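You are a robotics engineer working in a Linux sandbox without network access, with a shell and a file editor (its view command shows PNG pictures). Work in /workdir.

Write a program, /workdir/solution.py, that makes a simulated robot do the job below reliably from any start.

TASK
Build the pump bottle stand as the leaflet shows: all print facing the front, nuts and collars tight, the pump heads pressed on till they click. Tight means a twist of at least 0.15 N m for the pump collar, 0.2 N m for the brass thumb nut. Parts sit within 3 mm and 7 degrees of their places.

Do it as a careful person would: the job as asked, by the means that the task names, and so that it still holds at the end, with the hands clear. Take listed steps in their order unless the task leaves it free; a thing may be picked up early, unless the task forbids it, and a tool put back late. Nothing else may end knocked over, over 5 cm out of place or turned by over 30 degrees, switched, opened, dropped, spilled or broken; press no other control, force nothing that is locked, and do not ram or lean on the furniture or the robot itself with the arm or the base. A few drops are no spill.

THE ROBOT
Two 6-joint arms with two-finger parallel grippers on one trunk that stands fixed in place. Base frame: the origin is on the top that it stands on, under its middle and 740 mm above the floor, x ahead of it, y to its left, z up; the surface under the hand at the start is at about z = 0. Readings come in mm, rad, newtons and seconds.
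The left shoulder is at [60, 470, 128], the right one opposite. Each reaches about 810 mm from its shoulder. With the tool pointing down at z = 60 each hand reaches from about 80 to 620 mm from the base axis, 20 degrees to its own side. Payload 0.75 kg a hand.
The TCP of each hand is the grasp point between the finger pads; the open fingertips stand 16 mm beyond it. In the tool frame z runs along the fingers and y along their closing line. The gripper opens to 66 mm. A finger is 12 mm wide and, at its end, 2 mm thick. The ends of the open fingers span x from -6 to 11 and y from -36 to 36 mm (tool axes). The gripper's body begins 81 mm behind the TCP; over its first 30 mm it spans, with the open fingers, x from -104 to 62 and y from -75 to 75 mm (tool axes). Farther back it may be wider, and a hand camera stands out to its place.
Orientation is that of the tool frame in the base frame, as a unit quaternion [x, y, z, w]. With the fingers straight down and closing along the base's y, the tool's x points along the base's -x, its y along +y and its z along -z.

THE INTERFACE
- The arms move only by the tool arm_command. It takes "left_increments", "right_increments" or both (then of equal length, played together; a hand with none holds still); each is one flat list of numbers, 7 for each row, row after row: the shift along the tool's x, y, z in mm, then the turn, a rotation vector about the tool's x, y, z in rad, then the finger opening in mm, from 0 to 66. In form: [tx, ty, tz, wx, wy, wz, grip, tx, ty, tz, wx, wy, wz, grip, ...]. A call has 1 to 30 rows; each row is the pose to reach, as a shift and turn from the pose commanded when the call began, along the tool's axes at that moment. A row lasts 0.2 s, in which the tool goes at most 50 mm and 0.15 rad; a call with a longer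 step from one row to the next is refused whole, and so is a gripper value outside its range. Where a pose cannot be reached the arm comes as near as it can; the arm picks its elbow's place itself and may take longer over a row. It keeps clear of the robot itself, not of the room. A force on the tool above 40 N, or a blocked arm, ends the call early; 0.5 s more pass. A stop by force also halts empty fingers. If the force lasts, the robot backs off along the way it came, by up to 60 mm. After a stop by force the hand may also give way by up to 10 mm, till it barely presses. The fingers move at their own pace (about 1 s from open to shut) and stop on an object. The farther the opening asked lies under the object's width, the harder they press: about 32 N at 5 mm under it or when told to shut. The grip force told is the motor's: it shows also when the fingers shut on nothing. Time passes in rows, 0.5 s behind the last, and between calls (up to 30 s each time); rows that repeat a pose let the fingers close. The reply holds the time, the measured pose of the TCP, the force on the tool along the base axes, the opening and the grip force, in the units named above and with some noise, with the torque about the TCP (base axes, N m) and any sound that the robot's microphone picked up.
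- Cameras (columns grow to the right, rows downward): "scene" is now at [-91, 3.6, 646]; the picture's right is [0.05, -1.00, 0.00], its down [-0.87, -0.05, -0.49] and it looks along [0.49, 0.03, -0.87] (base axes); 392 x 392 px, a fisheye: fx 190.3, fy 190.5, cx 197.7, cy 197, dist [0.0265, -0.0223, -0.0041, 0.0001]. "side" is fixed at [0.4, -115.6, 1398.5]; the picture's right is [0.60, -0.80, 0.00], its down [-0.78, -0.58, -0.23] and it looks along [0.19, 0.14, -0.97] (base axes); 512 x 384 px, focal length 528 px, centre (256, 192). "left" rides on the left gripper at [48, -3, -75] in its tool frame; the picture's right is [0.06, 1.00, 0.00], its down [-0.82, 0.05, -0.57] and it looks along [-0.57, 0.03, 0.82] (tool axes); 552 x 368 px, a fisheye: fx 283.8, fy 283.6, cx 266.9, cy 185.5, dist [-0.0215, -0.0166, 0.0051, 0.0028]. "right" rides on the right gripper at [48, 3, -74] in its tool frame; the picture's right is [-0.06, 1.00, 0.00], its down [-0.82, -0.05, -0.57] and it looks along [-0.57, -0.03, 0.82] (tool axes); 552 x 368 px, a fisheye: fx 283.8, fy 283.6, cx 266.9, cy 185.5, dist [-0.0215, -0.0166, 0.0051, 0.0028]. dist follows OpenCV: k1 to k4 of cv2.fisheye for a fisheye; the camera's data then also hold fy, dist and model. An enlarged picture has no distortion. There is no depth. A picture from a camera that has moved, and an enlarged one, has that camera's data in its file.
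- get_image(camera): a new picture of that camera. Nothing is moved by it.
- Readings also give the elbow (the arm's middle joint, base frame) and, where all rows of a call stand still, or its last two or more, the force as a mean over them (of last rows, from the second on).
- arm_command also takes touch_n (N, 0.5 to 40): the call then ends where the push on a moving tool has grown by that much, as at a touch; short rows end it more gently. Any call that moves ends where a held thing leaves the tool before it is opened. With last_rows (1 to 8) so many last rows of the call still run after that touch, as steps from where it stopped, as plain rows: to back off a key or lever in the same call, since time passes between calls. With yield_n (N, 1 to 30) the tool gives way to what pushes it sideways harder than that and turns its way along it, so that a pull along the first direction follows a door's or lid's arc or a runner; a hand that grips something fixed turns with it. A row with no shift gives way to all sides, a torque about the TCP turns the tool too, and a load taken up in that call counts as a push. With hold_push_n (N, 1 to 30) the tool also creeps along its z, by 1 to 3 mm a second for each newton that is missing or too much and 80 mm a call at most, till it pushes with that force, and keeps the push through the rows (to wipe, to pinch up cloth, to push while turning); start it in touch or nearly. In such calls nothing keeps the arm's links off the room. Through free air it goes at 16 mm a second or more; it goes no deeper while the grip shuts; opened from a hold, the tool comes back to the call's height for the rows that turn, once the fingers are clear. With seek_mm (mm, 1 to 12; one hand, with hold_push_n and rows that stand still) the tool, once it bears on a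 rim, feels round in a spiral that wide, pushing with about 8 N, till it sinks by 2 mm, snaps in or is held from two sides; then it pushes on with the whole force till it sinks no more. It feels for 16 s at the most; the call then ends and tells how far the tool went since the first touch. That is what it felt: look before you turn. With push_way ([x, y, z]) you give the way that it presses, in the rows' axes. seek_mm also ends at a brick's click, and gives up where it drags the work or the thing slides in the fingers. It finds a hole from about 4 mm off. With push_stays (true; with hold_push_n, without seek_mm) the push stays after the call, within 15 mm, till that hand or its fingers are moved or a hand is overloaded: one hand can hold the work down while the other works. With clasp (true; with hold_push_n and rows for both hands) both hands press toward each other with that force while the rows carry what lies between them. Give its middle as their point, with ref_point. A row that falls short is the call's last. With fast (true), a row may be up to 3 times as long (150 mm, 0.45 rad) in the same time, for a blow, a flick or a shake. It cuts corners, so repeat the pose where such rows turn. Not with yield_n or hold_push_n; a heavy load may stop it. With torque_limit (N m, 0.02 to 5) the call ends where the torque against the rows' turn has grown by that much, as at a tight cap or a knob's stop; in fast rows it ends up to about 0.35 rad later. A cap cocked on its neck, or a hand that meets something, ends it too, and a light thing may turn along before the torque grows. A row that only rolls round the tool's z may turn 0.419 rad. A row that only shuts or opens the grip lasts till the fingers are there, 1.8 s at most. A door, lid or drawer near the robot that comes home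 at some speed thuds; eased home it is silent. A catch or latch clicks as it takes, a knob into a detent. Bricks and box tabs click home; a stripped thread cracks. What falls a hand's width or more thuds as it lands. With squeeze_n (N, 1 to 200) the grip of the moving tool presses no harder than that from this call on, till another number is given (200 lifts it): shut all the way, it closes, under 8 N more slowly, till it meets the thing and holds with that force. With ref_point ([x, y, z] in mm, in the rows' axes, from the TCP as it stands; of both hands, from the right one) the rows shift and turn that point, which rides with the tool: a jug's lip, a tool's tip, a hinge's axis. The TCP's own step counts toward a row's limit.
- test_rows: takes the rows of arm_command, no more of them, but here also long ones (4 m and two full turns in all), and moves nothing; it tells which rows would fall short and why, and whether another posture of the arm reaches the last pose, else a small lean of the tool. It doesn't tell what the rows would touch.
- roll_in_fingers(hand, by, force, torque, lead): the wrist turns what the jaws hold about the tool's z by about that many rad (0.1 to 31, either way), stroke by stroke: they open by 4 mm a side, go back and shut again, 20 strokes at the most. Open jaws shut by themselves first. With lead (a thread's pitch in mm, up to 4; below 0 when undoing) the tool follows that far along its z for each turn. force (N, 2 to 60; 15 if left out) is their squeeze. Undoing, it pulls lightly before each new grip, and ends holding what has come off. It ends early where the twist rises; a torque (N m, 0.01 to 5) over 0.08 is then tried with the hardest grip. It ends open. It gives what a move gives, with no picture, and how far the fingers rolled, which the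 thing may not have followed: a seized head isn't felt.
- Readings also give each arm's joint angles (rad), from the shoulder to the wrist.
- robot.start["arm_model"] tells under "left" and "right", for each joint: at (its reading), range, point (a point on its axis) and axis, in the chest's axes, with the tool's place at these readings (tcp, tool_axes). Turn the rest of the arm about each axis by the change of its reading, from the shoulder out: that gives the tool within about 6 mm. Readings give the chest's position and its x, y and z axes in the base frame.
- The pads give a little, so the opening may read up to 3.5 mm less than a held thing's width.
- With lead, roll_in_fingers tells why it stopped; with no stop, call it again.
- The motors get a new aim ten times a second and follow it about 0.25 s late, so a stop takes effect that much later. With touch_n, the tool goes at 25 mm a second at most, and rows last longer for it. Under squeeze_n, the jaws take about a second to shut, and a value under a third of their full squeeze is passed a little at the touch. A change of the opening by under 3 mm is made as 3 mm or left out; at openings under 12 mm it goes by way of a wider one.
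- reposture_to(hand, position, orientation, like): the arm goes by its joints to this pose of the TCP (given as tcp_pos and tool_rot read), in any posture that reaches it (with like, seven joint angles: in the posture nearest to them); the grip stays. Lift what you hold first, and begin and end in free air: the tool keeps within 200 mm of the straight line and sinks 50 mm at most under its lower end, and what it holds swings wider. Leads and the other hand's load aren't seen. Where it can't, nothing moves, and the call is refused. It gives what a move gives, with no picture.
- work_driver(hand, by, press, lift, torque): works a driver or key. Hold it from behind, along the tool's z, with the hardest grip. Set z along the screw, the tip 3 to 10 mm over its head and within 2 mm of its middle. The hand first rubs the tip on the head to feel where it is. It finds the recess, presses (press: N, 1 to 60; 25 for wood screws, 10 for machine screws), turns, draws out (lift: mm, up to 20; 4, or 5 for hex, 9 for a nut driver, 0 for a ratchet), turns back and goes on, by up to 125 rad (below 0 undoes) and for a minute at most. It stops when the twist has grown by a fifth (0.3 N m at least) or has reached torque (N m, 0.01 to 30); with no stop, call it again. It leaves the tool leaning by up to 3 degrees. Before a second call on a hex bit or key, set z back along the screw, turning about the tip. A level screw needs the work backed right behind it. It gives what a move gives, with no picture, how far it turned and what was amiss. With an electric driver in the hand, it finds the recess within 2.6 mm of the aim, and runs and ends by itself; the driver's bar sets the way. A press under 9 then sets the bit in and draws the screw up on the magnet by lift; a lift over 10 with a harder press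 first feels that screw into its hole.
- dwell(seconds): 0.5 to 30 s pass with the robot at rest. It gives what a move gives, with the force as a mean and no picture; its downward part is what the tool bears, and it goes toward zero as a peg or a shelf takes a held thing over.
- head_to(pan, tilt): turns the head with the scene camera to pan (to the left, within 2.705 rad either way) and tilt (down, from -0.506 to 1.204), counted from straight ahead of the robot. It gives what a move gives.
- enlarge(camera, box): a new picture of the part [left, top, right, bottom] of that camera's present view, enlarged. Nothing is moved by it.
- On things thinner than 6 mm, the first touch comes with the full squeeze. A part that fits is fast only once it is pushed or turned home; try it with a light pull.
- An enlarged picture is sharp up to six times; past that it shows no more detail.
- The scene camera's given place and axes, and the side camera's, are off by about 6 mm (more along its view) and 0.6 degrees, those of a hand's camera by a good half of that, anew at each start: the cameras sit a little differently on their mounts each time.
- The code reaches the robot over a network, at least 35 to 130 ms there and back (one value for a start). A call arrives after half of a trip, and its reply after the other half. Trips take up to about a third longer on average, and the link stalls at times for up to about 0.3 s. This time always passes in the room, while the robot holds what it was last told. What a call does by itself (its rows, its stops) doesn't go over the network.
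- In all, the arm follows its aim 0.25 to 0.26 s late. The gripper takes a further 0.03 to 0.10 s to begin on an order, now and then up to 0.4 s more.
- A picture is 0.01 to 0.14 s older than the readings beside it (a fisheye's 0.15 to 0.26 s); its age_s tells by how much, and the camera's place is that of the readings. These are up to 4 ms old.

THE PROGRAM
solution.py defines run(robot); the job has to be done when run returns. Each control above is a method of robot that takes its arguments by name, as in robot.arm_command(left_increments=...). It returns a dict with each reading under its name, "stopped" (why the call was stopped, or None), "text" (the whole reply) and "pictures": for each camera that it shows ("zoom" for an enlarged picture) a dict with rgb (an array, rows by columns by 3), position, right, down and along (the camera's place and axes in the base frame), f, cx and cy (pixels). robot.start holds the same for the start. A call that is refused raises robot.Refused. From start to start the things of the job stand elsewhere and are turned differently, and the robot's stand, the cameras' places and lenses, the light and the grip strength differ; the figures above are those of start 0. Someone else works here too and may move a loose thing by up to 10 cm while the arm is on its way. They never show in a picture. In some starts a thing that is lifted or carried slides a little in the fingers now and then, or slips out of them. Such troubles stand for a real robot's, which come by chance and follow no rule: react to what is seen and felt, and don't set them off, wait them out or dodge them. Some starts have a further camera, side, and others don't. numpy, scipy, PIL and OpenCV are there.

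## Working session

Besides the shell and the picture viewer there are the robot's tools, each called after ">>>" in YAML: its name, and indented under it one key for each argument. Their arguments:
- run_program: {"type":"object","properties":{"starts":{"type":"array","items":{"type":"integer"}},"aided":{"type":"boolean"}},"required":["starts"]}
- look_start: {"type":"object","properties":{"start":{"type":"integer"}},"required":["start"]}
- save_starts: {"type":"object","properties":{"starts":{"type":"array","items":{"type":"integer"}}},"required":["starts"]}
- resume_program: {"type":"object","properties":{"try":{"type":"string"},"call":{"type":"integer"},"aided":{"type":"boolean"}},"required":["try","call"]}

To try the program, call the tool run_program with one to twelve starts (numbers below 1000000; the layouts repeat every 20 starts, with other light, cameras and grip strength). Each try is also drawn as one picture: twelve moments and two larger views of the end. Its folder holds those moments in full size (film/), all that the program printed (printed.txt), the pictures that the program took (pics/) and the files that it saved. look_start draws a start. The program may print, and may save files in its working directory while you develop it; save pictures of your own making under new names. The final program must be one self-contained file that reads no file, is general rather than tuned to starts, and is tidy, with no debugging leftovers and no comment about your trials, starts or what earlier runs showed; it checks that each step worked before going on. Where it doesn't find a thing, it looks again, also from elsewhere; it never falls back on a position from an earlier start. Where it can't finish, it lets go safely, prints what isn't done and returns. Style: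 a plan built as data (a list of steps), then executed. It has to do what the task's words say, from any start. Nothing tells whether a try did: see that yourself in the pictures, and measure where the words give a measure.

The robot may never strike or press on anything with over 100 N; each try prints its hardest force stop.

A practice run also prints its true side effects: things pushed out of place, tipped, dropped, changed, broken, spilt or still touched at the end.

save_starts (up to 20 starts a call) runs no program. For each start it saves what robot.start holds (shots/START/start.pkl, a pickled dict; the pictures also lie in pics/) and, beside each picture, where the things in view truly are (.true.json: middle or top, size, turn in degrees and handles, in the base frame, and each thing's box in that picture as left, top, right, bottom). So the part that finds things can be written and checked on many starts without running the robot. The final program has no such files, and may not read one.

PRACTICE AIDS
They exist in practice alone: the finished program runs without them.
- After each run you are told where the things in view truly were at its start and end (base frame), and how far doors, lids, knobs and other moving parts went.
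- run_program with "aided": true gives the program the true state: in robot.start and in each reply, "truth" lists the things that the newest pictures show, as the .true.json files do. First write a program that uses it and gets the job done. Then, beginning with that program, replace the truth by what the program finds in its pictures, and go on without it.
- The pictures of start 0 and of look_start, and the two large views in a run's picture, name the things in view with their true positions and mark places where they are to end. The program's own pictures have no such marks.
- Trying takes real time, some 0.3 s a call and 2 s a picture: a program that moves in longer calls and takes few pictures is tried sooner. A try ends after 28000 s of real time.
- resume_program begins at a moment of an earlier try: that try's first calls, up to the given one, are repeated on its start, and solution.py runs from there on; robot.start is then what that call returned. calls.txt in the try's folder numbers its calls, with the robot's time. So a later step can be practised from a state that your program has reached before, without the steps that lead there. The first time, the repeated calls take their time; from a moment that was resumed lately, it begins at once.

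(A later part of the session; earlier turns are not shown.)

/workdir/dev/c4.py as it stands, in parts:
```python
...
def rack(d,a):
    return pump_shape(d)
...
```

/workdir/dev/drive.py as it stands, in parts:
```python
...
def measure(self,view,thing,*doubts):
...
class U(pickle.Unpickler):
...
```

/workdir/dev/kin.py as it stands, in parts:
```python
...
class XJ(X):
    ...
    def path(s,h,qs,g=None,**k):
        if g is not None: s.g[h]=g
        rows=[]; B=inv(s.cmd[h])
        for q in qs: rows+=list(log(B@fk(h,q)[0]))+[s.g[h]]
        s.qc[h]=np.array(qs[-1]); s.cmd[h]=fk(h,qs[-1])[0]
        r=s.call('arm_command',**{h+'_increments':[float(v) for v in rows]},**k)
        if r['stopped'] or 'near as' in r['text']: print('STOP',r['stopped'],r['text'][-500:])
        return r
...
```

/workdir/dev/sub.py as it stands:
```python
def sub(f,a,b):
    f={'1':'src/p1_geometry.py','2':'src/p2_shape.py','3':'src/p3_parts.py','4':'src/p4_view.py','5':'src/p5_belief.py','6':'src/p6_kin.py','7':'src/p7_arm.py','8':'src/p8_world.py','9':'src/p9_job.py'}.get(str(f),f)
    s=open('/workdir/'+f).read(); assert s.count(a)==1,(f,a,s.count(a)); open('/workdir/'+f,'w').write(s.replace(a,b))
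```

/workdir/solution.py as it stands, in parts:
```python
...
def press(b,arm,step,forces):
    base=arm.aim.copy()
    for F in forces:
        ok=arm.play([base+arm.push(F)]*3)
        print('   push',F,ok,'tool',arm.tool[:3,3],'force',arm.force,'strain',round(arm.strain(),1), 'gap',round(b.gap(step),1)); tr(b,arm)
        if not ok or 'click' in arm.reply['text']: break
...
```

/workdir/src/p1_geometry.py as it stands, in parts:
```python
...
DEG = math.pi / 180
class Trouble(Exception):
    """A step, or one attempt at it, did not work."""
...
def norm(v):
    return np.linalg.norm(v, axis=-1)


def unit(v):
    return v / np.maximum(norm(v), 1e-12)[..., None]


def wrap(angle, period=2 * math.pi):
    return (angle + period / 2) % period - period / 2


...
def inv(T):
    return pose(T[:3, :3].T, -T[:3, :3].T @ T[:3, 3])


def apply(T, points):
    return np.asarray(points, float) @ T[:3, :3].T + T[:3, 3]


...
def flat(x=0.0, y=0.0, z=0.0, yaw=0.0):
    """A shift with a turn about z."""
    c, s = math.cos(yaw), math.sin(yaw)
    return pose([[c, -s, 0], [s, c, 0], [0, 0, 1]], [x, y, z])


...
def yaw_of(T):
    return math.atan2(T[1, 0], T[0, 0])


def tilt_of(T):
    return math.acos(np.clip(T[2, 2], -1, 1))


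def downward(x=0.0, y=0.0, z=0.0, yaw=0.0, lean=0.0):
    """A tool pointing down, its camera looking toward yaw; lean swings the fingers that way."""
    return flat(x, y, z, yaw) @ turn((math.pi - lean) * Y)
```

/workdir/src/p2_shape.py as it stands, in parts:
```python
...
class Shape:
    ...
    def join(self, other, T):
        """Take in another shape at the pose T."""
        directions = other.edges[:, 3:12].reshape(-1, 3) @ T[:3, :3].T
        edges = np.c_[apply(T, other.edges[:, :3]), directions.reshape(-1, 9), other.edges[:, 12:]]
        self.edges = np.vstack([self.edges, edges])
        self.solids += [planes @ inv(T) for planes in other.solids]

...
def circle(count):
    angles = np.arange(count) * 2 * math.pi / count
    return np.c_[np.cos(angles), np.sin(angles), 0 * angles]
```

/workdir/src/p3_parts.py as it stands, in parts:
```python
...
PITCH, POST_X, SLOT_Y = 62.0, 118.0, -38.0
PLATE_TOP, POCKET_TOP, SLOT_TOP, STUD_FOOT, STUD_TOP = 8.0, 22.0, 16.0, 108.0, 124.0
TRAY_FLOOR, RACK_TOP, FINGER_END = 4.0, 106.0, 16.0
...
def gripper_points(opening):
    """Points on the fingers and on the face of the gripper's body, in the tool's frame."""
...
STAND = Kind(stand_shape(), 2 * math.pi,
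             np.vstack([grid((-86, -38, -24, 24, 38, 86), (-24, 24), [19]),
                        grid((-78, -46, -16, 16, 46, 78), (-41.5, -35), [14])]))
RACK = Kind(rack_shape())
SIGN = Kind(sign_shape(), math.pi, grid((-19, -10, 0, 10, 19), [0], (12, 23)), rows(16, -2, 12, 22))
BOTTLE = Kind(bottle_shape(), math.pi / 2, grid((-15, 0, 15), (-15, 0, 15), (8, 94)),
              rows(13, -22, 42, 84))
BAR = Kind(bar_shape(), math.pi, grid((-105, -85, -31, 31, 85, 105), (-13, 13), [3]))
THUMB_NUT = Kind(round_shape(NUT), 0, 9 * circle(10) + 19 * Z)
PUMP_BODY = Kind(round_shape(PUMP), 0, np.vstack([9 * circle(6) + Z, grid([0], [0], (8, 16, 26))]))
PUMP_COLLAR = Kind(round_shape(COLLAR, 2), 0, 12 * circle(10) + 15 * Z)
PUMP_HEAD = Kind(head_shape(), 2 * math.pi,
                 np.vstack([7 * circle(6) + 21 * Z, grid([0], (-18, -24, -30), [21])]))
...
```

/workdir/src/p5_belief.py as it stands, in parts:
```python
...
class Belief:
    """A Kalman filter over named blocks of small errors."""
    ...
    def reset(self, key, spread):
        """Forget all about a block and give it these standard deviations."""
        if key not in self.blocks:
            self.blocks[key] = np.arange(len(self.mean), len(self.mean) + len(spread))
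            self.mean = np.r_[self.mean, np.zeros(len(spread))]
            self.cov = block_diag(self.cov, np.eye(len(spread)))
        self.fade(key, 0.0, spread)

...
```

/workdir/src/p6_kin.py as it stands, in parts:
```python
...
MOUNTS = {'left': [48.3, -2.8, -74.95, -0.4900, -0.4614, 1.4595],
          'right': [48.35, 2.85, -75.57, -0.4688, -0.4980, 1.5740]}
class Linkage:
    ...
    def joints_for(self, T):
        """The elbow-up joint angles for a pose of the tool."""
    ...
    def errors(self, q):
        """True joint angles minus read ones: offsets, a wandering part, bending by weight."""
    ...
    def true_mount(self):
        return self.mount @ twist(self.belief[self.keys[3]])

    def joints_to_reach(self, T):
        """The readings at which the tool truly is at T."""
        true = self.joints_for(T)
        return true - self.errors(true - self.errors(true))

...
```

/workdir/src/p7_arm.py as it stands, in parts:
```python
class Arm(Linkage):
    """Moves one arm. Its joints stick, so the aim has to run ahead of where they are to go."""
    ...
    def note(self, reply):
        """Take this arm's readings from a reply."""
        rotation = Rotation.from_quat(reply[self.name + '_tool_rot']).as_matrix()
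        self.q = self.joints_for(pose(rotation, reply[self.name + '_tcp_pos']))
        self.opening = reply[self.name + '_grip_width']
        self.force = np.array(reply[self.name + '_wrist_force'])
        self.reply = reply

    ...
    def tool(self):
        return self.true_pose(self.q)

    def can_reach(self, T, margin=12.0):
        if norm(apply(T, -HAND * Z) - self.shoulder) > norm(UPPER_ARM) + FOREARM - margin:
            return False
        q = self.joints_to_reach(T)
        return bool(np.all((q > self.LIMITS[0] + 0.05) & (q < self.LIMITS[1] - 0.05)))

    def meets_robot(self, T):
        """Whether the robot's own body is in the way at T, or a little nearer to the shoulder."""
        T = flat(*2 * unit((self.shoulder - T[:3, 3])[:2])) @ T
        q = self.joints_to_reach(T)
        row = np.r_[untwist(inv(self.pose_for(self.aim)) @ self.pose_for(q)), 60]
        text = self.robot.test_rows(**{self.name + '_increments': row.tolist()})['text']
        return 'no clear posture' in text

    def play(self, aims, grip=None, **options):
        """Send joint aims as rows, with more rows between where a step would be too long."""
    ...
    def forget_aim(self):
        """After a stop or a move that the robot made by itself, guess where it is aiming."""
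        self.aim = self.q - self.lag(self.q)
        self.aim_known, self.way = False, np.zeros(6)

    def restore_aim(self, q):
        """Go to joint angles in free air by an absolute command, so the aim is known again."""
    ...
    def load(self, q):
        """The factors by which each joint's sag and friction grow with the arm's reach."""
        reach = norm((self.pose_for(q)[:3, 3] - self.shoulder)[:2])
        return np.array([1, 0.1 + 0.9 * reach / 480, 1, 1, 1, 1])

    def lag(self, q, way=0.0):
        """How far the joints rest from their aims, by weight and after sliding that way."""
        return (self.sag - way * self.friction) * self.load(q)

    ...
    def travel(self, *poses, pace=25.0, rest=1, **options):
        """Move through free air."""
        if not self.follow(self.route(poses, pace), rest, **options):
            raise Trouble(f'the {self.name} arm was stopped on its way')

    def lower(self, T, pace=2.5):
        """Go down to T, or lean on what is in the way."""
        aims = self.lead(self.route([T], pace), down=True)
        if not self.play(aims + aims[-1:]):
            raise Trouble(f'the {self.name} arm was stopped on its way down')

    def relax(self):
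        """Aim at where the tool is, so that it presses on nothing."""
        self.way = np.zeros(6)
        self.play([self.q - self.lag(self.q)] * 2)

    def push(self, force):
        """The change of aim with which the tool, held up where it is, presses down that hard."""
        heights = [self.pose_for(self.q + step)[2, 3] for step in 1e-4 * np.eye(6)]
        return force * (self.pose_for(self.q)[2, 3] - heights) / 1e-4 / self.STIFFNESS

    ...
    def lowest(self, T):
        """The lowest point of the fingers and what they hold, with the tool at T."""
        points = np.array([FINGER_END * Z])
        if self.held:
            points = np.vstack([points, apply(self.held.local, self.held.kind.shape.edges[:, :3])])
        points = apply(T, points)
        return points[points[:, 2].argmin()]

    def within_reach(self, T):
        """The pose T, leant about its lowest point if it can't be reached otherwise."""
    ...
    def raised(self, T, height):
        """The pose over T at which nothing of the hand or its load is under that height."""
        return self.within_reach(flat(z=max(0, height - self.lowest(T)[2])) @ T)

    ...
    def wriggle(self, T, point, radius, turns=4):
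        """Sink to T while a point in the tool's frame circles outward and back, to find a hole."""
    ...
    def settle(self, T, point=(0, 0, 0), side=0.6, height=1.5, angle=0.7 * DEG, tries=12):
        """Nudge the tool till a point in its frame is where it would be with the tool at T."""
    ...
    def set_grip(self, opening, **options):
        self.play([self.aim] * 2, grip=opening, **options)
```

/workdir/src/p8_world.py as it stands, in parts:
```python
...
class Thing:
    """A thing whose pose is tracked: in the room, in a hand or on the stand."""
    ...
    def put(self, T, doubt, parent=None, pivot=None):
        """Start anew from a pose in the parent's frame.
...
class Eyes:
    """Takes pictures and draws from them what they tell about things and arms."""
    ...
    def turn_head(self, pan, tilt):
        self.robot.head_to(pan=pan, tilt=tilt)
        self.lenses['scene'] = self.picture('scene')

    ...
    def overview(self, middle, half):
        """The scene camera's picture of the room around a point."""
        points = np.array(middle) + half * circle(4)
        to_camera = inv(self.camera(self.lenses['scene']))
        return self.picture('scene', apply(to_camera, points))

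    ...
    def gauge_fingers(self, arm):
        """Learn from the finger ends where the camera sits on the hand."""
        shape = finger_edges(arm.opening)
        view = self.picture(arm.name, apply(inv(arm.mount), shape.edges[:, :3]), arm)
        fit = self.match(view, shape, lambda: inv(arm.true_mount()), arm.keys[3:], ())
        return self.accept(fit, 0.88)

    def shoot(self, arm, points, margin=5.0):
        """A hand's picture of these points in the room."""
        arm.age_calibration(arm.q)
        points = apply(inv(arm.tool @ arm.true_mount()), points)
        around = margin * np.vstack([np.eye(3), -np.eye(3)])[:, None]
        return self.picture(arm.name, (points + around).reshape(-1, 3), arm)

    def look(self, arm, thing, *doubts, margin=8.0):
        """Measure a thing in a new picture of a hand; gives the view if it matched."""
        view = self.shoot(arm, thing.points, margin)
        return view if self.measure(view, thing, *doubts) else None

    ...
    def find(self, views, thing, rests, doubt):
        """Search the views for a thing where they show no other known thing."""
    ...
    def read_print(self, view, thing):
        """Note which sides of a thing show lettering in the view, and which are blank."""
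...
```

View /workdir/pics/t.png

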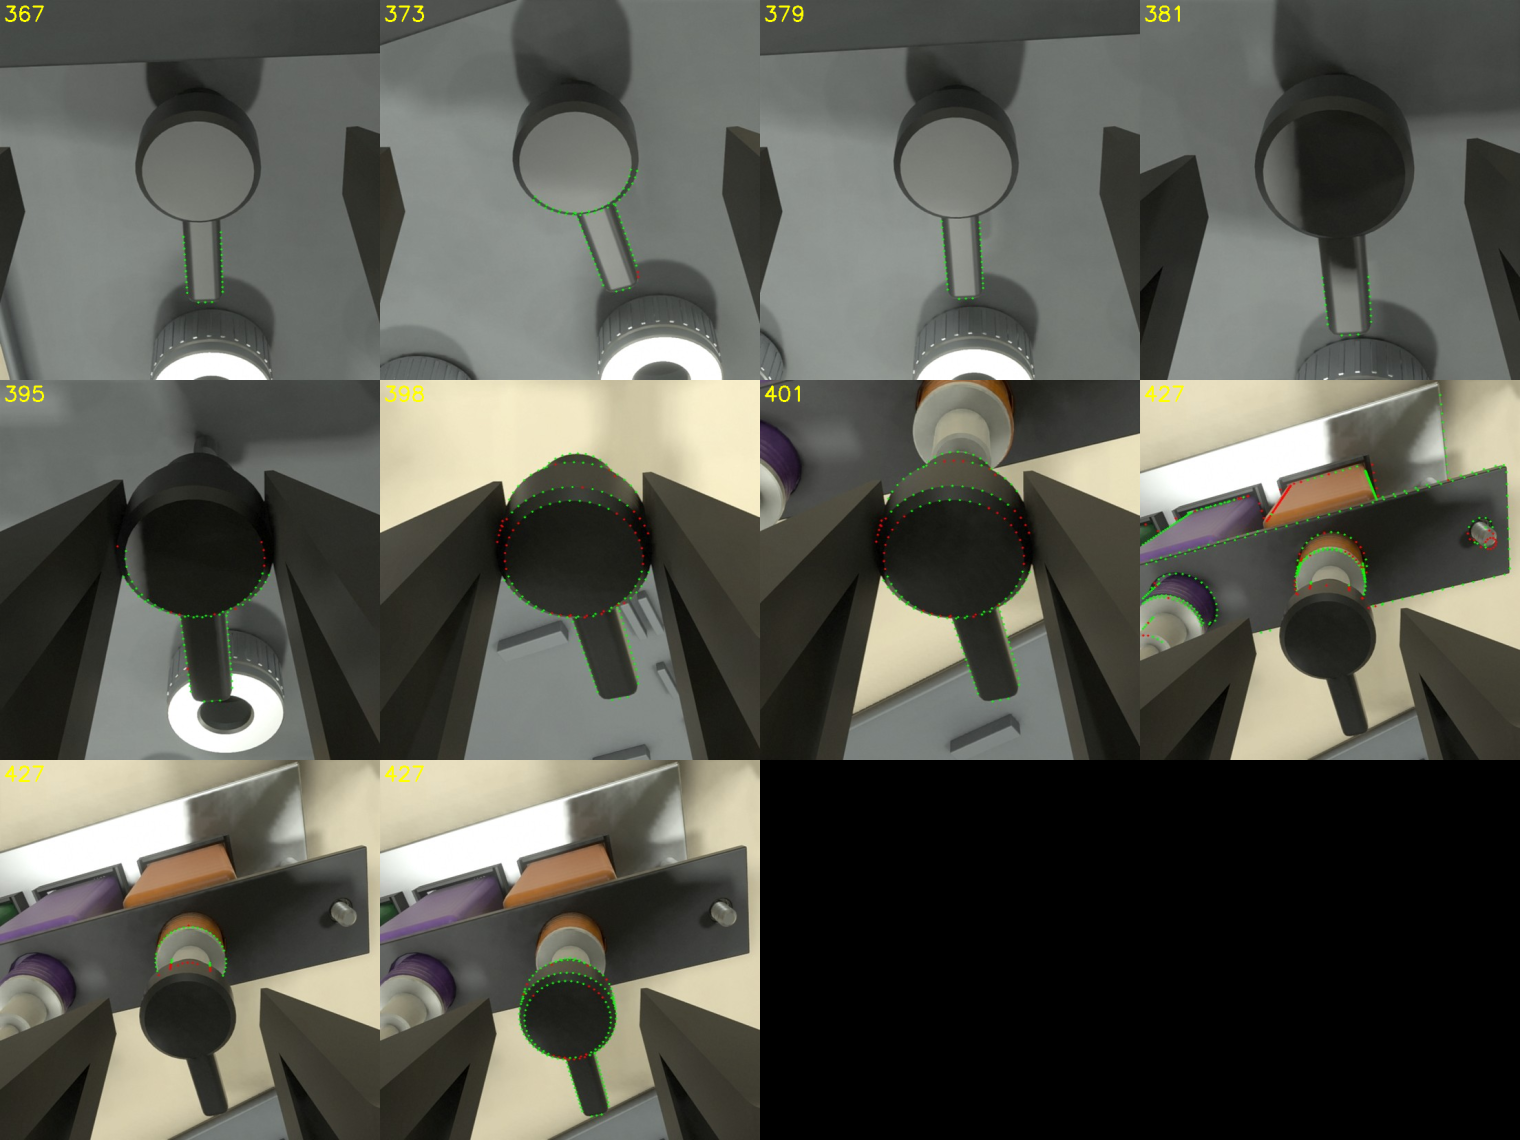

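```bash
cd /workdir; cat > /tmp/a.py <<'E'
import sys; sys.path.insert(0,'/workdir/dev')
from drive import *
b,n=U(open(glob.glob('/workdir/runs/046*/ck/17.pkl')[0],'rb')).load()
for t in b.things: print(t.name,t.T[:3,3],round(yaw_of(t.T)/DEG))
a=b.arms['right']; print(a.tool, (a.tool@a.true_mount())[:3,3])
E
python3 /tmp/a.py; cat runs/046*/pics/4{14,16}_zoom.json
```

```text
stand [240.     9.75   0.  ] 161
shampoo sign [311.17  25.17   8.77] 161
conditioner sign [252.54  46.67   7.39] 161
body wash sign [193.59  66.3    7.58] 161
shampoo bottle [298.11 -10.51   8.99] 162
conditioner bottle [239.73   9.99   8.62] 161
body wash bottle [181.36  29.12   9.14] 162
locking bar [239.95   9.44 107.08] 162
left thumb nut [ 253.37 -307.56    4.01] 0
right thumb nut [ 247.74 -242.71    3.99] 0
shampoo pump body [297.82 -10.7  130.24] 161
conditioner pump body [239.12  10.32 130.22] 161
body wash pump body [180.96  28.48 130.73] 161
shampoo pump collar [ 308.95 -197.63    3.98] 0
conditioner pump collar [ 308.54 -267.44    3.98] 0
body wash pump collar [ 307.85 -337.62    4.  ] 0
shampoo pump head [ 379.95 -198.73    3.87] -90
conditioner pump head [ 377.88 -337.77    4.01] -105
body wash pump head [ 378.42 -268.07    4.01] -90
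rack [ 434.2  -264.85    0.  ] -90
[[   1.     -0.     -0.    380.97]
 [  -0.     -1.      0.   -198.98]
 [  -0.     -0.     -1.     51.86]
 [   0.      0.      0.      1.  ]] [ 430.68 -205.91  124.66]
{"position": [444.4, -205.0, 159.7], "right": [-0.0447, -0.9989, -0.0081], "down": [-0.7982, 0.0308, 0.6017], "along": [-0.6008, 0.0334, -0.7987], "f": 1064.2, "cx": 304.6, "cy": 381.1, "age_s": 0.205}{"position": [426.8, -207.3, 127.4], "right": [-0.0682, -0.9976, -0.0025], "down": [-0.7987, 0.0532, 0.5994], "along": [-0.598, 0.0429, -0.8004], "f": 1013.6, "cx": 323.5, "cy": 377.4, "age_s": 0.182}
```

```bash
cd /workdir; cp -r src /tmp/src_before_recovery; cat > /tmp/e.py <<'E'
from sub import sub
# ---- arm
sub(7,"""        self.held = None
        self.luck""","""        self.held, self.calibrated, self.heard_click = None, False, False
        self.luck""")
sub(7,"""        self.reply = reply

""","""        self.heard_click |= any(sound in reply['text'] for sound in ('snap', 'click'))
        self.reply = reply

""")
sub(7,"""        self.note(self.robot.reposture_to(
            hand=self.name, position=T[:3, 3].tolist(), like=like.tolist(),
            orientation=Rotation.from_matrix(T[:3, :3]).as_quat().tolist()))
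        self.aim, self.aim_known, self.way = q, not self.reply['stopped'], np.zeros(6)
""","""        try:
            self.note(self.robot.reposture_to(
                hand=self.name, position=T[:3, 3].tolist(), like=like.tolist(),
                orientation=Rotation.from_matrix(T[:3, :3]).as_quat().tolist()))
        except self.robot.Refused:
            return
        self.aim, self.aim_known, self.way = q, True, np.zeros(6)
        if self.reply['stopped']:
            self.forget_aim()
""")
sub(7,"""    def roll_to(self""","""    def press(self):
        \"\"\"Push down harder and harder; tells whether a click has been heard.\"\"\"
        start = self.aim
        for force in range(4, 35, 3):
            if self.heard_click or not self.play([start + self.push(force)] * 3):
                break
        self.relax()
        return self.heard_click

    def roll_to(self""")
# ---- world
sub(8,"""        self.printed, self.seated = None, False
""","""        self.printed, self.home, self.seated = None, None, False
        belief.reset(self, np.zeros(6))
""")
sub(8,"""    @property
    def local(self):""","""    def lose(self):
        self.parent, self.base, self.seated = None, None, False

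    @property
    def known(self):
        return self.base is not None and getattr(self.parent, 'known', True)

    @property
    def local(self):""")
sub(8,"""                 if other is not thing and other.base is not None
""","""                 if other is not thing and other.known
""")
sub(8,"""        thing.base, core = None, thing.kind.core
""","""        thing.lose()
        core = thing.kind.core
""")
sub(8,"""        thing.base = None
        return None
""","""        thing.lose()
        return None
""")
sub(8,"""                print('   print', thing.name, side, round(float(grain), 3), round(yaw_of(T) / DEG))
""","")
E
PYTHONPATH=dev python3 /tmp/e.py
cat > src/p9_job.py <<'E'


# ---------------------------------------------------------------- how each part is handled

def grip(height, yaw, lean=0):
    """A tool pose in a part's frame, with the finger ends at that height (angles in degrees)."""
    return downward(0, 0, height, yaw * DEG, lean * DEG) @ flat(z=-FINGER_END)


# store: its height in the tray; seat: its y and z on the stand; entry and floor: how far over
# its seat it meets the stand, and how far down it goes by itself; top: its height; width: its
# width in the fingers; same: the turn after which it looks the same; aside: a shift of the tool
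# that lets the camera see past it.
Handling = namedtuple('Handling', 'store seat entry floor top width same grips aside')

ANY_TURN, NO_TURN = 15 * DEG, 360 * DEG
HANDLING = {
    SIGN: Handling(TRAY_FLOOR, (SLOT_Y, 8), 8, 0, 26, 46, NO_TURN,
                   [grip(13, 90, 15), grip(15, 90, 8) @ flat(-4), grip(17, 90) @ flat(-6)], (0, 0)),
    BOTTLE: Handling(TRAY_FLOOR, (0, 8), 14, 0, 122, 24, NO_TURN,
                     [grip(104, yaw) for yaw in (90, 115, 65)], (0, 0)),
    BAR: Handling(15, (0, 107.5), 22, 1, 5, 38, 180 * DEG,
                  [grip(-1, 180), grip(-1, 180, 12)], (0, 45)),
    THUMB_NUT: Handling(TRAY_FLOOR, (0, 112.3), 11.5, 5.5, 22, 25, ANY_TURN,
                        [grip(5, -90)], (-28, 0)),
    PUMP_BODY: Handling(RACK_TOP, (0, 130), 100, 0, 32, 13, ANY_TURN, [grip(6, -90, 10)], (0, 0)),
    PUMP_COLLAR: Handling(TRAY_FLOOR, (0, 119.5), 43, 7, 17, 32, ANY_TURN,
                          [grip(4, -90)], (-28, 0)),
    PUMP_HEAD: Handling(TRAY_FLOOR, (0, 150), 12.5, 6.5, 25, 25, NO_TURN,
                        [grip(13, -90, lean) for lean in (-5, 0, 5)], (-28, 0))}


def level(side, yaw, height=0.0, tilt=0.0):
    """A doubt about a thing that stands on something."""
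    return [side, side, height, tilt, tilt, yaw]


FOUND, NUDGED, SHOVED, MOVED = level(3, 4, 0.3, 0.1), level(1, 1), level(8, 8), level(35, 12)
FOUND_ASTRAY, JUST_GRIPPED = level(3, 4, 2.5, 1), [1.2, 0.4, 1.2, 0.7, 1.5, 1.5]
SLIDES = ([0.4, 0.1, 0.4, 0.2, 0.5, 0.5], [2, 0.3, 2, 0.5, 2, 12], [2, 0.3, 2, 0.5, 12, 2],
          [5, 0.5, 6, 2, 4, 4])
TABLE_VIEWS = [((300, 0, 0), 200), ((330, 300, 0), 210), ((330, -300, 0), 210)]
SEARCH_SPOTS = [(300, 320), (400, 250), (350, 60), (200, 120)]
WORK_X, WORK_Y, WORK_YAW, TURNING_X = 245.0, 8.0, 160 * DEG, 285.0
LIGHT_GRIP, FULL_GRIP, TWIST = 15, 200, 0.3
ATTEMPTS = 6


class Builder:
    """Carries out the steps of the plan."""

    def __init__(self, robot, plan):
        self.robot, self.plan, self.belief = robot, plan, Belief()
        self.troubles = Trouble, robot.Refused, np.linalg.LinAlgError
        self.arms = {name: Arm(name, self.belief, robot) for name in MOUNTS}
        self.parts = {step.name: Thing(step.name, step.kind, self.belief, step.colour)
                      for step in plan}
        self.stand = self.parts['stand']
        self.rack = Thing('rack', RACK, self.belief)
        self.things = [*self.parts.values(), self.rack]
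        self.eyes = Eyes(robot, self.belief, self.things)

    def of_kind(self, kind):
        return [part for part in self.parts.values() if part.kind is kind]

    def carry_out(self, step):
        """Try a step till it has worked; tells whether it has."""
        for attempt in range(ATTEMPTS):
            try:
                if attempt:
                    self.recover(step)
                step.action(self, step)
                return True
            except self.troubles as trouble:
                print(f'{step.name}: {trouble}')
        return False

    def finish(self):
        """Put down what is still held and take both hands away."""
        for arm in self.arms.values():
            for action in (self.withdraw, self.put_back, self.park):
                try:
                    action(arm)
                except self.troubles as trouble:
                    print(f'{arm.name} hand: {trouble}')

    # ------------------------------------------------------------ getting about

    def ceiling(self):
        """A height that clears everything on the table."""
        tops = [thing.points[:, 2].max() for thing in self.parts.values()
                if thing.known and not isinstance(thing.parent, Arm)]
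        return max([STUD_TOP + 15] + tops) + 18

    def cruise(self, arm, T, **options):
        """Go up, across over everything, and down to T."""
        height = self.ceiling()
        if arm.lowest(arm.tool)[2] < height - 8:
            arm.travel(arm.raised(arm.tool, height), pace=15)
        above = arm.raised(T, height)
        if not arm.aim_known:
            arm.restore_aim(arm.q - arm.lag(arm.q))
        arm.travel(above, T, **options)

    def park(self, arm):
        if norm((arm.tool - arm.parking)[:3, 3]) > 40:
            self.cruise(arm, arm.parking)

    def take(self, hand):
        """Give the room over the table to one arm."""
        self.park(self.arms['right' if hand == 'left' else 'left'])
        return self.arms[hand]

    def clearance(self, T, opening, but):
        """How far the gripper at T stays from the other things."""
        points = apply(T, gripper_points(opening))
        gaps = [points[:, 2].min()]
        for thing in self.things:
            if thing is not but and thing.known:
                local = apply(inv(thing.T), points)
                gaps += [(local @ planes[:, :3].T + planes[:, 3]).max(1).min()
                         for planes in thing.kind.shape.solids]
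        return min(gaps)

    # ------------------------------------------------------------ finding

    def survey(self):
        """Clear the view and look for all parts."""
        for arm in self.arms.values():
            arm.restore_aim(arm.joints_for(arm.parking))
            self.park(arm)
        self.eyes.turn_head(0.0, 1.0)
        views = [self.eyes.overview(*where) for where in TABLE_VIEWS]
        for kind in (STAND, BOTTLE, BAR, SIGN, PUMP_BODY, THUMB_NUT, PUMP_HEAD, PUMP_COLLAR):
            height = HANDLING[kind].store if kind is not STAND else 0
            for part in self.of_kind(kind):
                self.spot(views, part, [flat(z=height)], FOUND)
        pumps = [pump for pump in self.of_kind(PUMP_BODY) if pump.known]
        places = np.array([pump.T[:2, 3] for pump in pumps])
        if len(pumps) > 1:
            along = np.linalg.svd(places - places.mean(0))[2][0]
            self.rack.put(flat(*places.mean(0), 0, math.atan2(along[1], along[0])), level(6, 0))
            for pump in pumps:
                pump.put(inv(self.rack.T) @ pump.T, FOUND, self.rack)

    def spot(self, views, part, rests, doubt):
        """Search the views for a part, and note where it has its print; tells whether found."""
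        view = self.eyes.find(views, part, rests, doubt)
        if view and part.kind.lettering is not None:
            part.printed = np.zeros(round(2 * math.pi / part.kind.period))
            self.eyes.read_print(view, part)
        return view is not None

    def locate(self, part):
        """Find a part whose place is not known: from the head, else with the hands' cameras."""
        if part.known:
            return
        rests, doubt = [flat()], FOUND
        if part is not self.stand:
            heights = {TRAY_FLOOR, HANDLING[part.kind].store}
            rests, doubt = [flat(z=height) for height in heights], FOUND_ASTRAY
        for arm in self.arms.values():
            self.park(arm)
        if self.spot([self.eyes.overview(*where) for where in TABLE_VIEWS], part, rests, doubt):
            return
        for hand, (x, y) in itertools.product(self.arms, SEARCH_SPOTS):
            arm = self.take(hand)
            place = np.array([x, y * arm.side, 0])
            T = downward(*place[:2], 210, math.atan2(*(place - arm.shoulder)[1::-1]))
            if arm.held is None:
                self.cruise(arm, arm.within_reach(T @ flat(15)), grip=66, rest=2)
                if self.spot([self.eyes.shoot(arm, place + 130 * circle(8))], part, rests, doubt):
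                    return
        raise Trouble(f'the {part.name} is not found')

    def calibrate(self, arm):
        """Look at the stand from several sides, which shows the arm's errors."""
        before = self.belief.mean.copy(), self.belief.cov.copy()
        middle, seen, gauged = self.stand.T[:3, 3], 0, False
        heading = math.atan2(*(middle - arm.shoulder)[1::-1])
        for swing, z, lean in ((35, 200, 0), (-35, 200, 0), (-105, 190, 0), (-15, 180, 20),
                               (85, 180, 10)):
            T = downward(*middle[:2], z, heading + arm.side * swing * DEG, lean * DEG)
            T = arm.within_reach(flat(*(30 * unit(arm.shoulder - middle))[:2]) @ T @ flat(40))
            self.cruise(arm, T, grip=66, rest=2)
            gauged = gauged or self.eyes.gauge_fingers(arm)
            seen += self.eyes.look(arm, self.stand) is not None
        self.park(arm)
        arm.calibrated = seen >= 4 and self.eyes.measure(self.eyes.overview(*TABLE_VIEWS[0]),
                                                         self.stand)
        if not arm.calibrated:
            self.belief.mean, self.belief.cov = before
            raise Trouble('the stand is not where it was seen')

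    # ------------------------------------------------------------ after trouble

    def recover(self, step):
        """Get the hands clear and find out where the stand and the step's part are now."""
        part = self.parts[step.name]
        for arm in self.arms.values():
            self.withdraw(arm)
            self.park(arm)
        if self.stand.known:
            view = self.eyes.overview(self.stand.T[:3, 3], 250)
            if not self.eyes.measure(view, self.stand, NUDGED, SHOVED, MOVED):
                self.stand.lose()
        self.locate(self.stand)
        if part is self.stand:
            return
        arm = self.arms[step.hand]
        if arm.held and not self.eyes.look(arm, part, *SLIDES, margin=20):
            self.put_back(arm)
        if part.parent is self.stand:
            self.look_over(arm, step)
        elif arm.held is None:
            part.lose()

    def withdraw(self, arm):
        """Stop pressing and open an empty hand; a part that has fallen out counts as lost."""
        arm.relax()
        part = arm.held
        if part and arm.opening < HANDLING[part.kind].width - 6:
            step = next(step for step in self.plan if step.name == part.name)
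            if norm((part.T - self.goal(step))[:2, 3]) < 15:
                part.put(self.seat(step), level(1, 3, 3, 2), self.stand)
            else:
                part.lose()
            arm.held = None
        if arm.held is None and arm.grip == 0:
            arm.set_grip(arm.opening + 12, squeeze_n=FULL_GRIP)

    def put_back(self, arm):
        """Set a held part down where it was taken from."""
        part = arm.held
        if part is None:
            return
        T = part.home @ inv(part.local)
        self.cruise(arm, arm.within_reach(flat(z=HANDLING[part.kind].entry + 10) @ T))
        arm.lower(arm.within_reach(T), pace=5)
        arm.relax()
        arm.set_grip(arm.opening + 12)
        arm.held = None
        part.put(part.home, SHOVED)

    def look_over(self, arm, step):
        """Measure anew a part that is believed to be at its seat; it may turn out to be lost."""
        part, how = self.parts[step.name], HANDLING[step.kind]
        T = self.stand.T @ self.seat(step) @ how.grips[0] @ flat(15)
        self.cruise(arm, arm.raised(T, part.points[:, 2].max() + 25), grip=66, rest=2)
        if not self.see_on_stand(arm, step):
            part.lose()

    # ------------------------------------------------------------ the stand

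    def set_up(self, step):
        """Walk the stand, post by post, to where both arms reach all of it."""
        if not self.rack.known:
            self.survey()
        for part in (self.stand, *self.of_kind(BAR), *self.of_kind(PUMP_BODY)):
            self.locate(part)
        for hand, arm in self.arms.items():
            if not arm.calibrated:
                self.calibrate(self.take(hand))
        left = self.parts['locking bar'].T[1, 3] - 140
        right = max(pump.T[1, 3] for pump in self.of_kind(PUMP_BODY)) + 55
        goal = flat(WORK_X, np.clip(WORK_Y, right + 100, left - 90), 0, WORK_YAW)
        posts = np.array([-POST_X * X, POST_X * X])
        for _ in range(16):
            T, aim = self.stand.T, goal
            swing = wrap(WORK_YAW - yaw_of(T))
            if abs(swing) > 25 * DEG:
                stride = (35 + 25 * abs(T[0, 0])) * DEG
                yaw = yaw_of(T) + np.clip(swing, -stride, stride)
                across = min(1, 1.5 * abs(math.sin(yaw)))
                aim = flat(TURNING_X, across * (left + right) / 2, 0, yaw)
            off = norm(apply(aim, posts) - apply(T, posts))
            if aim is goal and off.max() < 10:
                return
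            self.drag_post(posts[off.argmax()], apply(aim, posts[off.argmax()]))
        raise Trouble('the stand does not get to its place')

    def drag_post(self, post, place):
        """Pull one post to a place, along the jaws' line; the stand swings about its other end."""
        stand, start = self.stand, apply(self.stand.T, post)
        arm = self.take(min(self.arms.values(), key=lambda arm: max(
            norm(point - arm.shoulder) for point in (start, place))).name)
        facing = np.cross(place - start, Z)
        facing *= np.sign(facing @ (X + unit(start - arm.shoulder)))
        hold = grip(46, math.atan2(facing[1], facing[0]) / DEG) @ flat(-3)

        def over(point, height=0.0):
            return arm.within_reach(flat(*point[:2], height) @ hold)

        self.cruise(arm, over(start, 105), grip=44, rest=2)
        self.see_stand(arm)
        start = apply(stand.T, post)
        arm.travel(over(start, 60), over(start), pace=12)
        arm.settle(over(start), side=1.5, height=5, angle=3 * DEG)
        arm.set_grip(0)
        if arm.opening < 5:
            raise Trouble('the grip on a post failed')
        arm.travel(over(place, 8), pace=10, free=False)
        for _ in range(3):
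            if norm((over(place) - arm.tool)[:2, 3]) > 4:
                arm.play([arm.aim + 0.8 * (arm.joints_to_reach(over(place)) - arm.q)] * 2)
        end = place + (arm.tool - over(place))[:3, 3] * [1, 1, 0]
        arm.travel(over(end), free=False)
        arm.set_grip(44)
        tail = apply(stand.T, -1.1 * post)
        for point in np.linspace(start, end, 20):
            ahead = unit(point - tail)
            tail = point - 2.1 * POST_X * ahead
        yaw = math.atan2(*(ahead * np.sign(post[0]))[1::-1])
        stand.put(flat(*end[:2], 0, yaw) @ flat(*-post), level(8, 4))
        arm.travel(over(end, 115), pace=15, rest=2)
        self.see_stand(arm)

    def see_stand(self, arm):
        if not self.eyes.look(arm, self.stand, NUDGED, SHOVED):
            raise Trouble('the stand is not where it was seen')

    # ------------------------------------------------------------ picking up

    def seat(self, step):
        """Where a part belongs, in the stand's frame."""
        return flat(step.x, *HANDLING[step.kind].seat)

    def choose_grip(self, arm, part, step):
        """A turn of the part's frame and a grip that suit both its place and its seat."""
        how, choices = HANDLING[part.kind], []
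        seat = self.stand.T @ self.seat(step)
        front = 0 if part.printed is None else part.printed.argmax() * part.kind.period
        for rank, hold in enumerate(how.grips):
            for angle in front + np.arange(0, 2 * math.pi - 0.01, how.same):
                T = part.T @ flat(yaw=angle) @ hold
                if all(arm.can_reach(flat(z=z) @ P) for P in (T, seat @ hold) for z in (0, 30)):
                    room = min(self.clearance(flat(z=z) @ T, how.width + 12, part) for z in (0, 20))
                    roll = abs(arm.joints_for(T)[5])
                    choices.append((rank + 0.3 * roll + max(0, 5 - room), angle, rank))
        for _, angle, rank in sorted(choices):
            if not arm.meets_robot(part.T @ flat(yaw=angle) @ how.grips[rank]):
                return flat(yaw=angle), how.grips[rank]
        raise Trouble(f'the {part.name} is out of reach')

    def pick(self, arm, part, step):
        how = HANDLING[part.kind]
        for _ in range(5):
            spin, hold = self.choose_grip(arm, part, step)
            clear = how.top - apply(hold, FINGER_END * Z)[2]
            T = arm.within_reach(flat(z=clear + 40) @ part.T @ spin @ hold @ flat(18))
            self.cruise(arm, T, grip=min(66, how.width + 20), rest=2)
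            view = self.eyes.look(arm, part, NUDGED, SHOVED, margin=15)
            if not view:
                raise Trouble(f'the {part.name} is not where it was seen')
            if part.printed is None:
                break
            front, before = part.printed.argmax(), part.printed.max()
            self.eyes.read_print(view, part)
            if part.printed[front] > before + 0.3:
                part.printed = np.roll(part.printed, -front)
                part.base, spin = part.base @ spin, flat()
                break
            part.printed[front] = min(part.printed[front], before - 0.5)
        else:
            raise Trouble(f'no print is seen on the {part.name}')

        def over(height):
            return flat(z=height) @ part.T @ spin @ hold

        arm.travel(over(clear + 8), pace=12, rest=2, grip=how.width + 12)
        if not self.eyes.look(arm, part, level(0.5, 0.5), SHOVED):
            raise Trouble(f'the {part.name} is not where it was seen')
        arm.settle(over(clear + 8), side=1.2, height=4, angle=1.5 * DEG)
        arm.travel(over(0), pace=8)
        arm.settle(over(0), side=1.5, height=1.5, angle=1.5 * DEG)
        arm.set_grip(0)
        if not -4.5 < arm.opening - how.width < 2:
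            raise Trouble(f'the grip on the {part.name} failed')
        if part.parent is not self.stand:
            part.home = part.T @ spin
        local = inv(arm.tool) @ part.T @ spin
        part.put(flat(y=-apply(local, apply(hold, FINGER_END * Z))[1]) @ local, JUST_GRIPPED, arm,
                 flat(z=10))
        arm.held = part
        arm.travel(arm.within_reach(flat(z=how.entry + 12) @ arm.tool), pace=8, rest=2)
        self.check_held(arm)

    def check_held(self, arm):
        """Measure how the part sits in the fingers."""
        part = arm.held
        if (arm.opening < HANDLING[part.kind].width - 6
                or not self.eyes.look(arm, part, *SLIDES, margin=10)):
            raise Trouble(f'the {part.name} is not seen in the fingers')

    # ------------------------------------------------------------ putting in

    def guides(self, step):
        """The things on the stand that the part goes onto."""
        below = {PUMP_BODY: BOTTLE, PUMP_COLLAR: PUMP_BODY, PUMP_HEAD: PUMP_BODY}.get(step.kind)
        return [self.parts[other.name] for other in self.plan
                if other.kind is below and other.x == step.x]

    def goal(self, step):
        """Where the part's seat is in the room, centred on the thing under it."""
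        T = self.stand.T @ self.seat(step)
        for guide in self.guides(step):
            T[:2, 3] = apply(guide.T, [0, 0, HANDLING[guide.kind].top])[:2]
        return T

    def see_seat(self, arm, step, more=()):
        """Measure the stand and the parts that the step's part has to fit; gives the view."""
        seat = self.stand.T @ self.seat(step)
        reach = [130, 45, 0] if step.kind is BAR else 45
        view = self.eyes.shoot(arm, [*apply(seat, reach * circle(8)), *more])
        if not self.eyes.measure(view, self.stand, level(0.5, 0.2), SHOVED):
            raise Trouble('the stand is not where it was seen')
        for part in self.of_kind(BOTTLE) if step.kind is BAR else self.guides(step):
            self.eyes.measure(view, part, level(0.3, 0.3, 0.1, 0.2))
        return view

    def over_seat(self, step, height):
        """The tool's pose with the held part that high over its seat."""
        return flat(z=height) @ self.goal(step) @ inv(self.parts[step.name].local)

    def gap(self, step):
        return self.parts[step.name].T[2, 3] - self.goal(step)[2, 3]

    def line_up(self, arm, step):
        """Bring the held part just over the mouth of its seat."""
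        how = HANDLING[step.kind]
        aside = arm.within_reach(self.over_seat(step, how.entry + 20) @ flat(*how.aside))
        if norm((aside - arm.tool)[:2, 3]) > 60:
            self.cruise(arm, aside, rest=2)
        else:
            arm.travel(arm.within_reach(self.over_seat(step, how.entry + 20)), aside,
                       pace=8, rest=2)
        self.check_held(arm)
        self.see_seat(arm, step)
        arm.travel(arm.within_reach(self.over_seat(step, how.entry + 12)),
                   arm.within_reach(self.over_seat(step, how.entry + 6)), pace=8, rest=2)
        self.check_held(arm)
        self.see_seat(arm, step)
        arm.settle(self.over_seat(step, how.entry + 4), arm.held.local[:3, 3], 0.8, 2)

    def sink(self, arm, step):
        """Lower the held part in short stages, wriggling at the mouth and wherever it catches."""
        lip, floor = HANDLING[step.kind].entry, HANDLING[step.kind].floor
        while True:
            aim = max(lip - 7, floor - 3)
            if not arm.wriggle(self.over_seat(step, aim), arm.held.local[:3, 3], 4.5):
                raise Trouble(f'the {arm.name} arm was stopped on its way down')
            if self.gap(step) > max(lip - 3.5, floor + 2):
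                return False
            while floor + 2 < self.gap(step) < aim + 3.5:
                aim = max(self.gap(step) - 8, floor - 2)
                arm.lower(self.over_seat(step, aim))
            lip = self.gap(step)
            if lip <= floor + 2:
                return True
            arm.travel(self.over_seat(step, lip + 3), pace=4, free=False)
            lip += 1

    def bring(self, step):
        """Fetch a part and put it in as far as it goes by itself."""
        part = self.parts[step.name]
        self.locate(part)
        arm = self.take(step.hand)
        if arm.held is None:
            self.pick(arm, part, step)
        arm.heard_click = False
        for _ in range(4):
            self.line_up(arm, step)
            if self.sink(arm, step):
                return
        raise Trouble(f'the {part.name} does not go in')

    def let_go(self, arm, step):
        """Open the fingers; the part now counts as on the stand, though not yet as seated."""
        part, gap = arm.held, self.gap(step)
        arm.relax()
        arm.set_grip(arm.opening + 12)
        arm.held = None
        part.put(flat(z=max(gap, 0)) @ self.seat(step), level(0.7, 2, 2, 1.5), self.stand)

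    def see_on_stand(self, arm, step):
        """Measure how a part lies against its seat; tells whether it was seen."""
        part = self.parts[step.name]
        view = self.see_seat(arm, step, part.points)
        return self.eyes.measure(view, part, level(0.3, 1, 1, 0.5), level(2, 6, 5, 4))

    def sits(self, step, gap=2.5):
        """Whether the part, as last seen, is square on its seat and at most that far over it."""
        part = self.parts[step.name]
        if part.parent is not self.stand:
            return False
        off = inv(self.goal(step)) @ part.T
        return (norm(off[:2, 3]) < 3 and off[2, 3] < gap and tilt_of(off) < 5 * DEG
                and abs(yaw_of(off)) < 5 * DEG)

    def back_off(self, arm, step):
        """Lift the open fingers off a part on the stand and look at it."""
        part = self.parts[step.name]
        arm.travel(arm.raised(arm.tool, part.points[:, 2].max() + 8), pace=8, rest=2)
        if not self.see_on_stand(arm, step):
            raise Trouble(f'the {part.name} is not seen on the stand')

    def confirm(self, step):
        if not self.sits(step):
            raise Trouble(f'the {step.name} does not sit right')
        self.parts[step.name].seated = True

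    def place(self, step):
        arm = self.arms[step.hand]
        if not self.sits(step):
            self.bring(step)
            self.let_go(arm, step)
            self.back_off(arm, step)
        self.confirm(step)

    def press_on(self, step):
        """Set a head on its stem and push till it clicks: in the grip, else with the finger ends."""
        arm = self.arms[step.hand]
        if not self.sits(step, HANDLING[step.kind].floor + 1):
            self.bring(step)
            arm.press()
            self.let_go(arm, step)
            self.back_off(arm, step)
        if not arm.heard_click and self.sits(step, HANDLING[step.kind].floor + 1):
            top = apply(self.parts[step.name].T, HANDLING[step.kind].top * Z)
            T = flat(*top, yaw_of(self.stand.T)) @ grip(0, -90) @ flat(-3.4)
            arm.travel(arm.within_reach(flat(z=8) @ T), pace=8, rest=2, grip=0)
            arm.settle(flat(z=6) @ T, FINGER_END * Z, side=1, height=2, angle=1.5 * DEG)
            arm.lower(flat(z=-1) @ T)
            arm.press()
            arm.travel(arm.within_reach(flat(z=10) @ T), pace=8, grip=40)
            self.back_off(arm, step)
        self.confirm(step)

    # ------------------------------------------------------------ threads

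    def screw_on(self, step):
        """Start the thread under a light push, run the part down in strokes and tighten it."""
        arm = self.arms[step.hand]
        if not self.sits(step, HANDLING[step.kind].floor + 2):
            self.bring(step)
            arm.roll_to(arm.ROLL, 0.2, push=2, torque_limit=0.15)
            self.let_go(arm, step)
        for _ in range(12):
            self.regrip(arm, step, -arm.ROLL, LIGHT_GRIP)
            if not arm.roll_to(arm.ROLL, 0.2, push=2, torque_limit=0.1) and self.tighten(arm, step):
                break
        else:
            raise Trouble(f'the {step.name} does not get tight')
        self.loosen_grip(arm, step)
        self.back_off(arm, step)
        self.confirm(step)

    def loosen_grip(self, arm, step):
        arm.relax()
        arm.set_grip(HANDLING[step.kind].width + 12, squeeze_n=FULL_GRIP)

    def regrip(self, arm, step, angle, squeeze, inset=0.0):
        """Take hold of a part on its thread anew, with the wrist at that angle.

        The inset puts the part nearer to the middle of the pads, which lies off the wrist's axis.
        """
        part, how = self.parts[step.name], HANDLING[step.kind]
        self.loosen_grip(arm, step)
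        if not arm.aim_known:
            arm.travel(arm.raised(arm.tool, part.points[:, 2].max() + 12), pace=10)
            arm.restore_aim(arm.q - arm.lag(arm.q))
        arm.roll_to(angle)
        view = self.eyes.shoot(arm, part.points, 25)
        self.eyes.measure(view, self.stand, level(0.7, 0.3), level(4, 2))
        if not self.eyes.measure(view, part, level(0.2, 0, 1.5, 0.3), level(1, 0, 4, 3)):
            raise Trouble(f'the {part.name} is not seen on its thread')
        height = self.goal(step)[2, 3] + how.grips[0][2, 3]
        T = downward(*part.T[:2, 3], height, yaw_of(arm.tool) + math.pi) @ flat(-inset)
        if arm.tool[2, 3] > height + 12:
            arm.travel(arm.raised(T, part.points[:, 2].max() + 5), T, pace=8)
        arm.settle(T, 8 * Z, side=0.9, height=2, angle=1.2 * DEG)
        arm.set_grip(0, squeeze_n=squeeze)
        if not -4.5 < arm.opening - how.width < 2:
            raise Trouble(f'the grip on the {part.name} failed')

    def tighten(self, arm, step):
        """Turn on in small steps with the full grip; tells whether the twist got high enough."""
        self.regrip(arm, step, -0.8, FULL_GRIP, inset=3)
        twists = []
        while len(twists) < 18 and max(twists, default=0) < TWIST:
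            arm.play([arm.aim + 0.04 * np.eye(6)[5]] * 2)
            twists.append(arm.twist)
            if len(twists) == 9 and max(twists) < 0.4 * TWIST:
                break
        return max(twists) > 0.9 * TWIST


# ---------------------------------------------------------------- the plan

Step = namedtuple('Step', 'action name kind colour hand x')
PRODUCTS = [('shampoo', 'green', -PITCH), ('conditioner', 'purple', 0.0),
            ('body wash', 'orange', PITCH)]

PLAN = [
    Step(Builder.set_up, 'stand', STAND, 'black', None, 0.0),
    *[Step(Builder.place, f'{name} sign', SIGN, colour, 'left', x) for name, colour, x in PRODUCTS],
    *[Step(Builder.place, f'{name} bottle', BOTTLE, colour, 'left', x)
      for name, colour, x in PRODUCTS],
    Step(Builder.place, 'locking bar', BAR, 'black', 'left', 0.0),
    *[Step(Builder.screw_on, f'{name} thumb nut', THUMB_NUT, 'brass', 'right', x)
      for name, x in (('left', -POST_X), ('right', POST_X))],
    *[Step(Builder.place, f'{name} pump body', PUMP_BODY, 'white', 'right', x)
      for name, _, x in PRODUCTS],
    *[Step(Builder.screw_on, f'{name} pump collar', PUMP_COLLAR, 'steel', 'right', x)
      for name, _, x in PRODUCTS],
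    *[Step(Builder.press_on, f'{name} pump head', PUMP_HEAD, 'black', 'right', x)
      for name, _, x in PRODUCTS]]


def run(robot):
    builder, left_over = Builder(robot, PLAN), list(PLAN)
    while left_over and builder.carry_out(left_over[0]):
        left_over.pop(0)
    builder.finish()
    print('Not done: ' + ', '.join(step.name for step in left_over) if left_over else 'Done.')
E
cat > /tmp/e.py <<'E'
from sub import sub
sub(7,"""        self.robot = robot
""","""        self.robot, self.parking = robot, downward(250, 600 * self.side, 280)
""")
E
PYTHONPATH=dev python3 /tmp/e.py; python3 -c "
import pickle;s=pickle.load(open('shots/0/start.pkl','rb'));print([k for k in s]); print(s.get('text','')[:300])"; grep -n "pivot\|\.base" src/*.py
```

```text
['stopped', 'text', 'time_s', 'left_tcp_pos', 'left_tool_rot', 'left_wrist_force', 'left_wrist_torque', 'left_grip_width', 'left_grip_force', 'left_joint angles', 'left_elbow', 'right_tcp_pos', 'right_tool_rot', 'right_wrist_force', 'right_wrist_torque', 'right_grip_width', 'right_grip_force', 'right_joint angles', 'right_elbow', 'chest position', 'chest axes', 'head pan, tilt', 'pictures', 'arm_model']
time_s: 0.0
left_tcp_pos: [379.0, 177.5, 216.3]
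left_tool_rot: [0.0, 1.0, 0.004, -0.004]
left_wrist_force: [0.7, -0.7, -0.2]
left_wrist_torque: [0.02, 0.01, 0.02]
left_grip_width: 65.9
left_grip_force: 0.1
left_joint angles: [0.742, 0.264, 0.0, 1.262, 0.0, 1.63, 0.74]
left_elbow: [160.1, 377.9, 402.
src/p7_arm.py:194:        pivot = self.lowest(T)
src/p7_arm.py:195:        axis = unit(np.cross(pivot - self.shoulder, Z))
src/p7_arm.py:197:            leant = flat(*pivot) @ turn(lean * axis) @ flat(*-pivot) @ T
src/p8_world.py:10:        self.parent, self.base, self.pivot = None, None, None
src/p8_world.py:14:    def put(self, T, doubt, parent=None, pivot=None):
src/p8_world.py:18:        about the axes of the pivot, which is the thing's own frame unless another is given.
src/p8_world.py:20:        self.parent, self.pivot = parent, T if pivot is None else pivot
src/p8_world.py:21:        self.base = inv(self.pivot) @ T
src/p8_world.py:31:        self.parent, self.base, self.seated = None, None, False
src/p8_world.py:35:        return self.base is not None and getattr(self.parent, 'known', True)
src/p8_world.py:39:        return self.pivot @ twist(self.belief[self]) @ self.base
src/p9_job.py:361:                part.base, spin = part.base @ spin, flat()
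```

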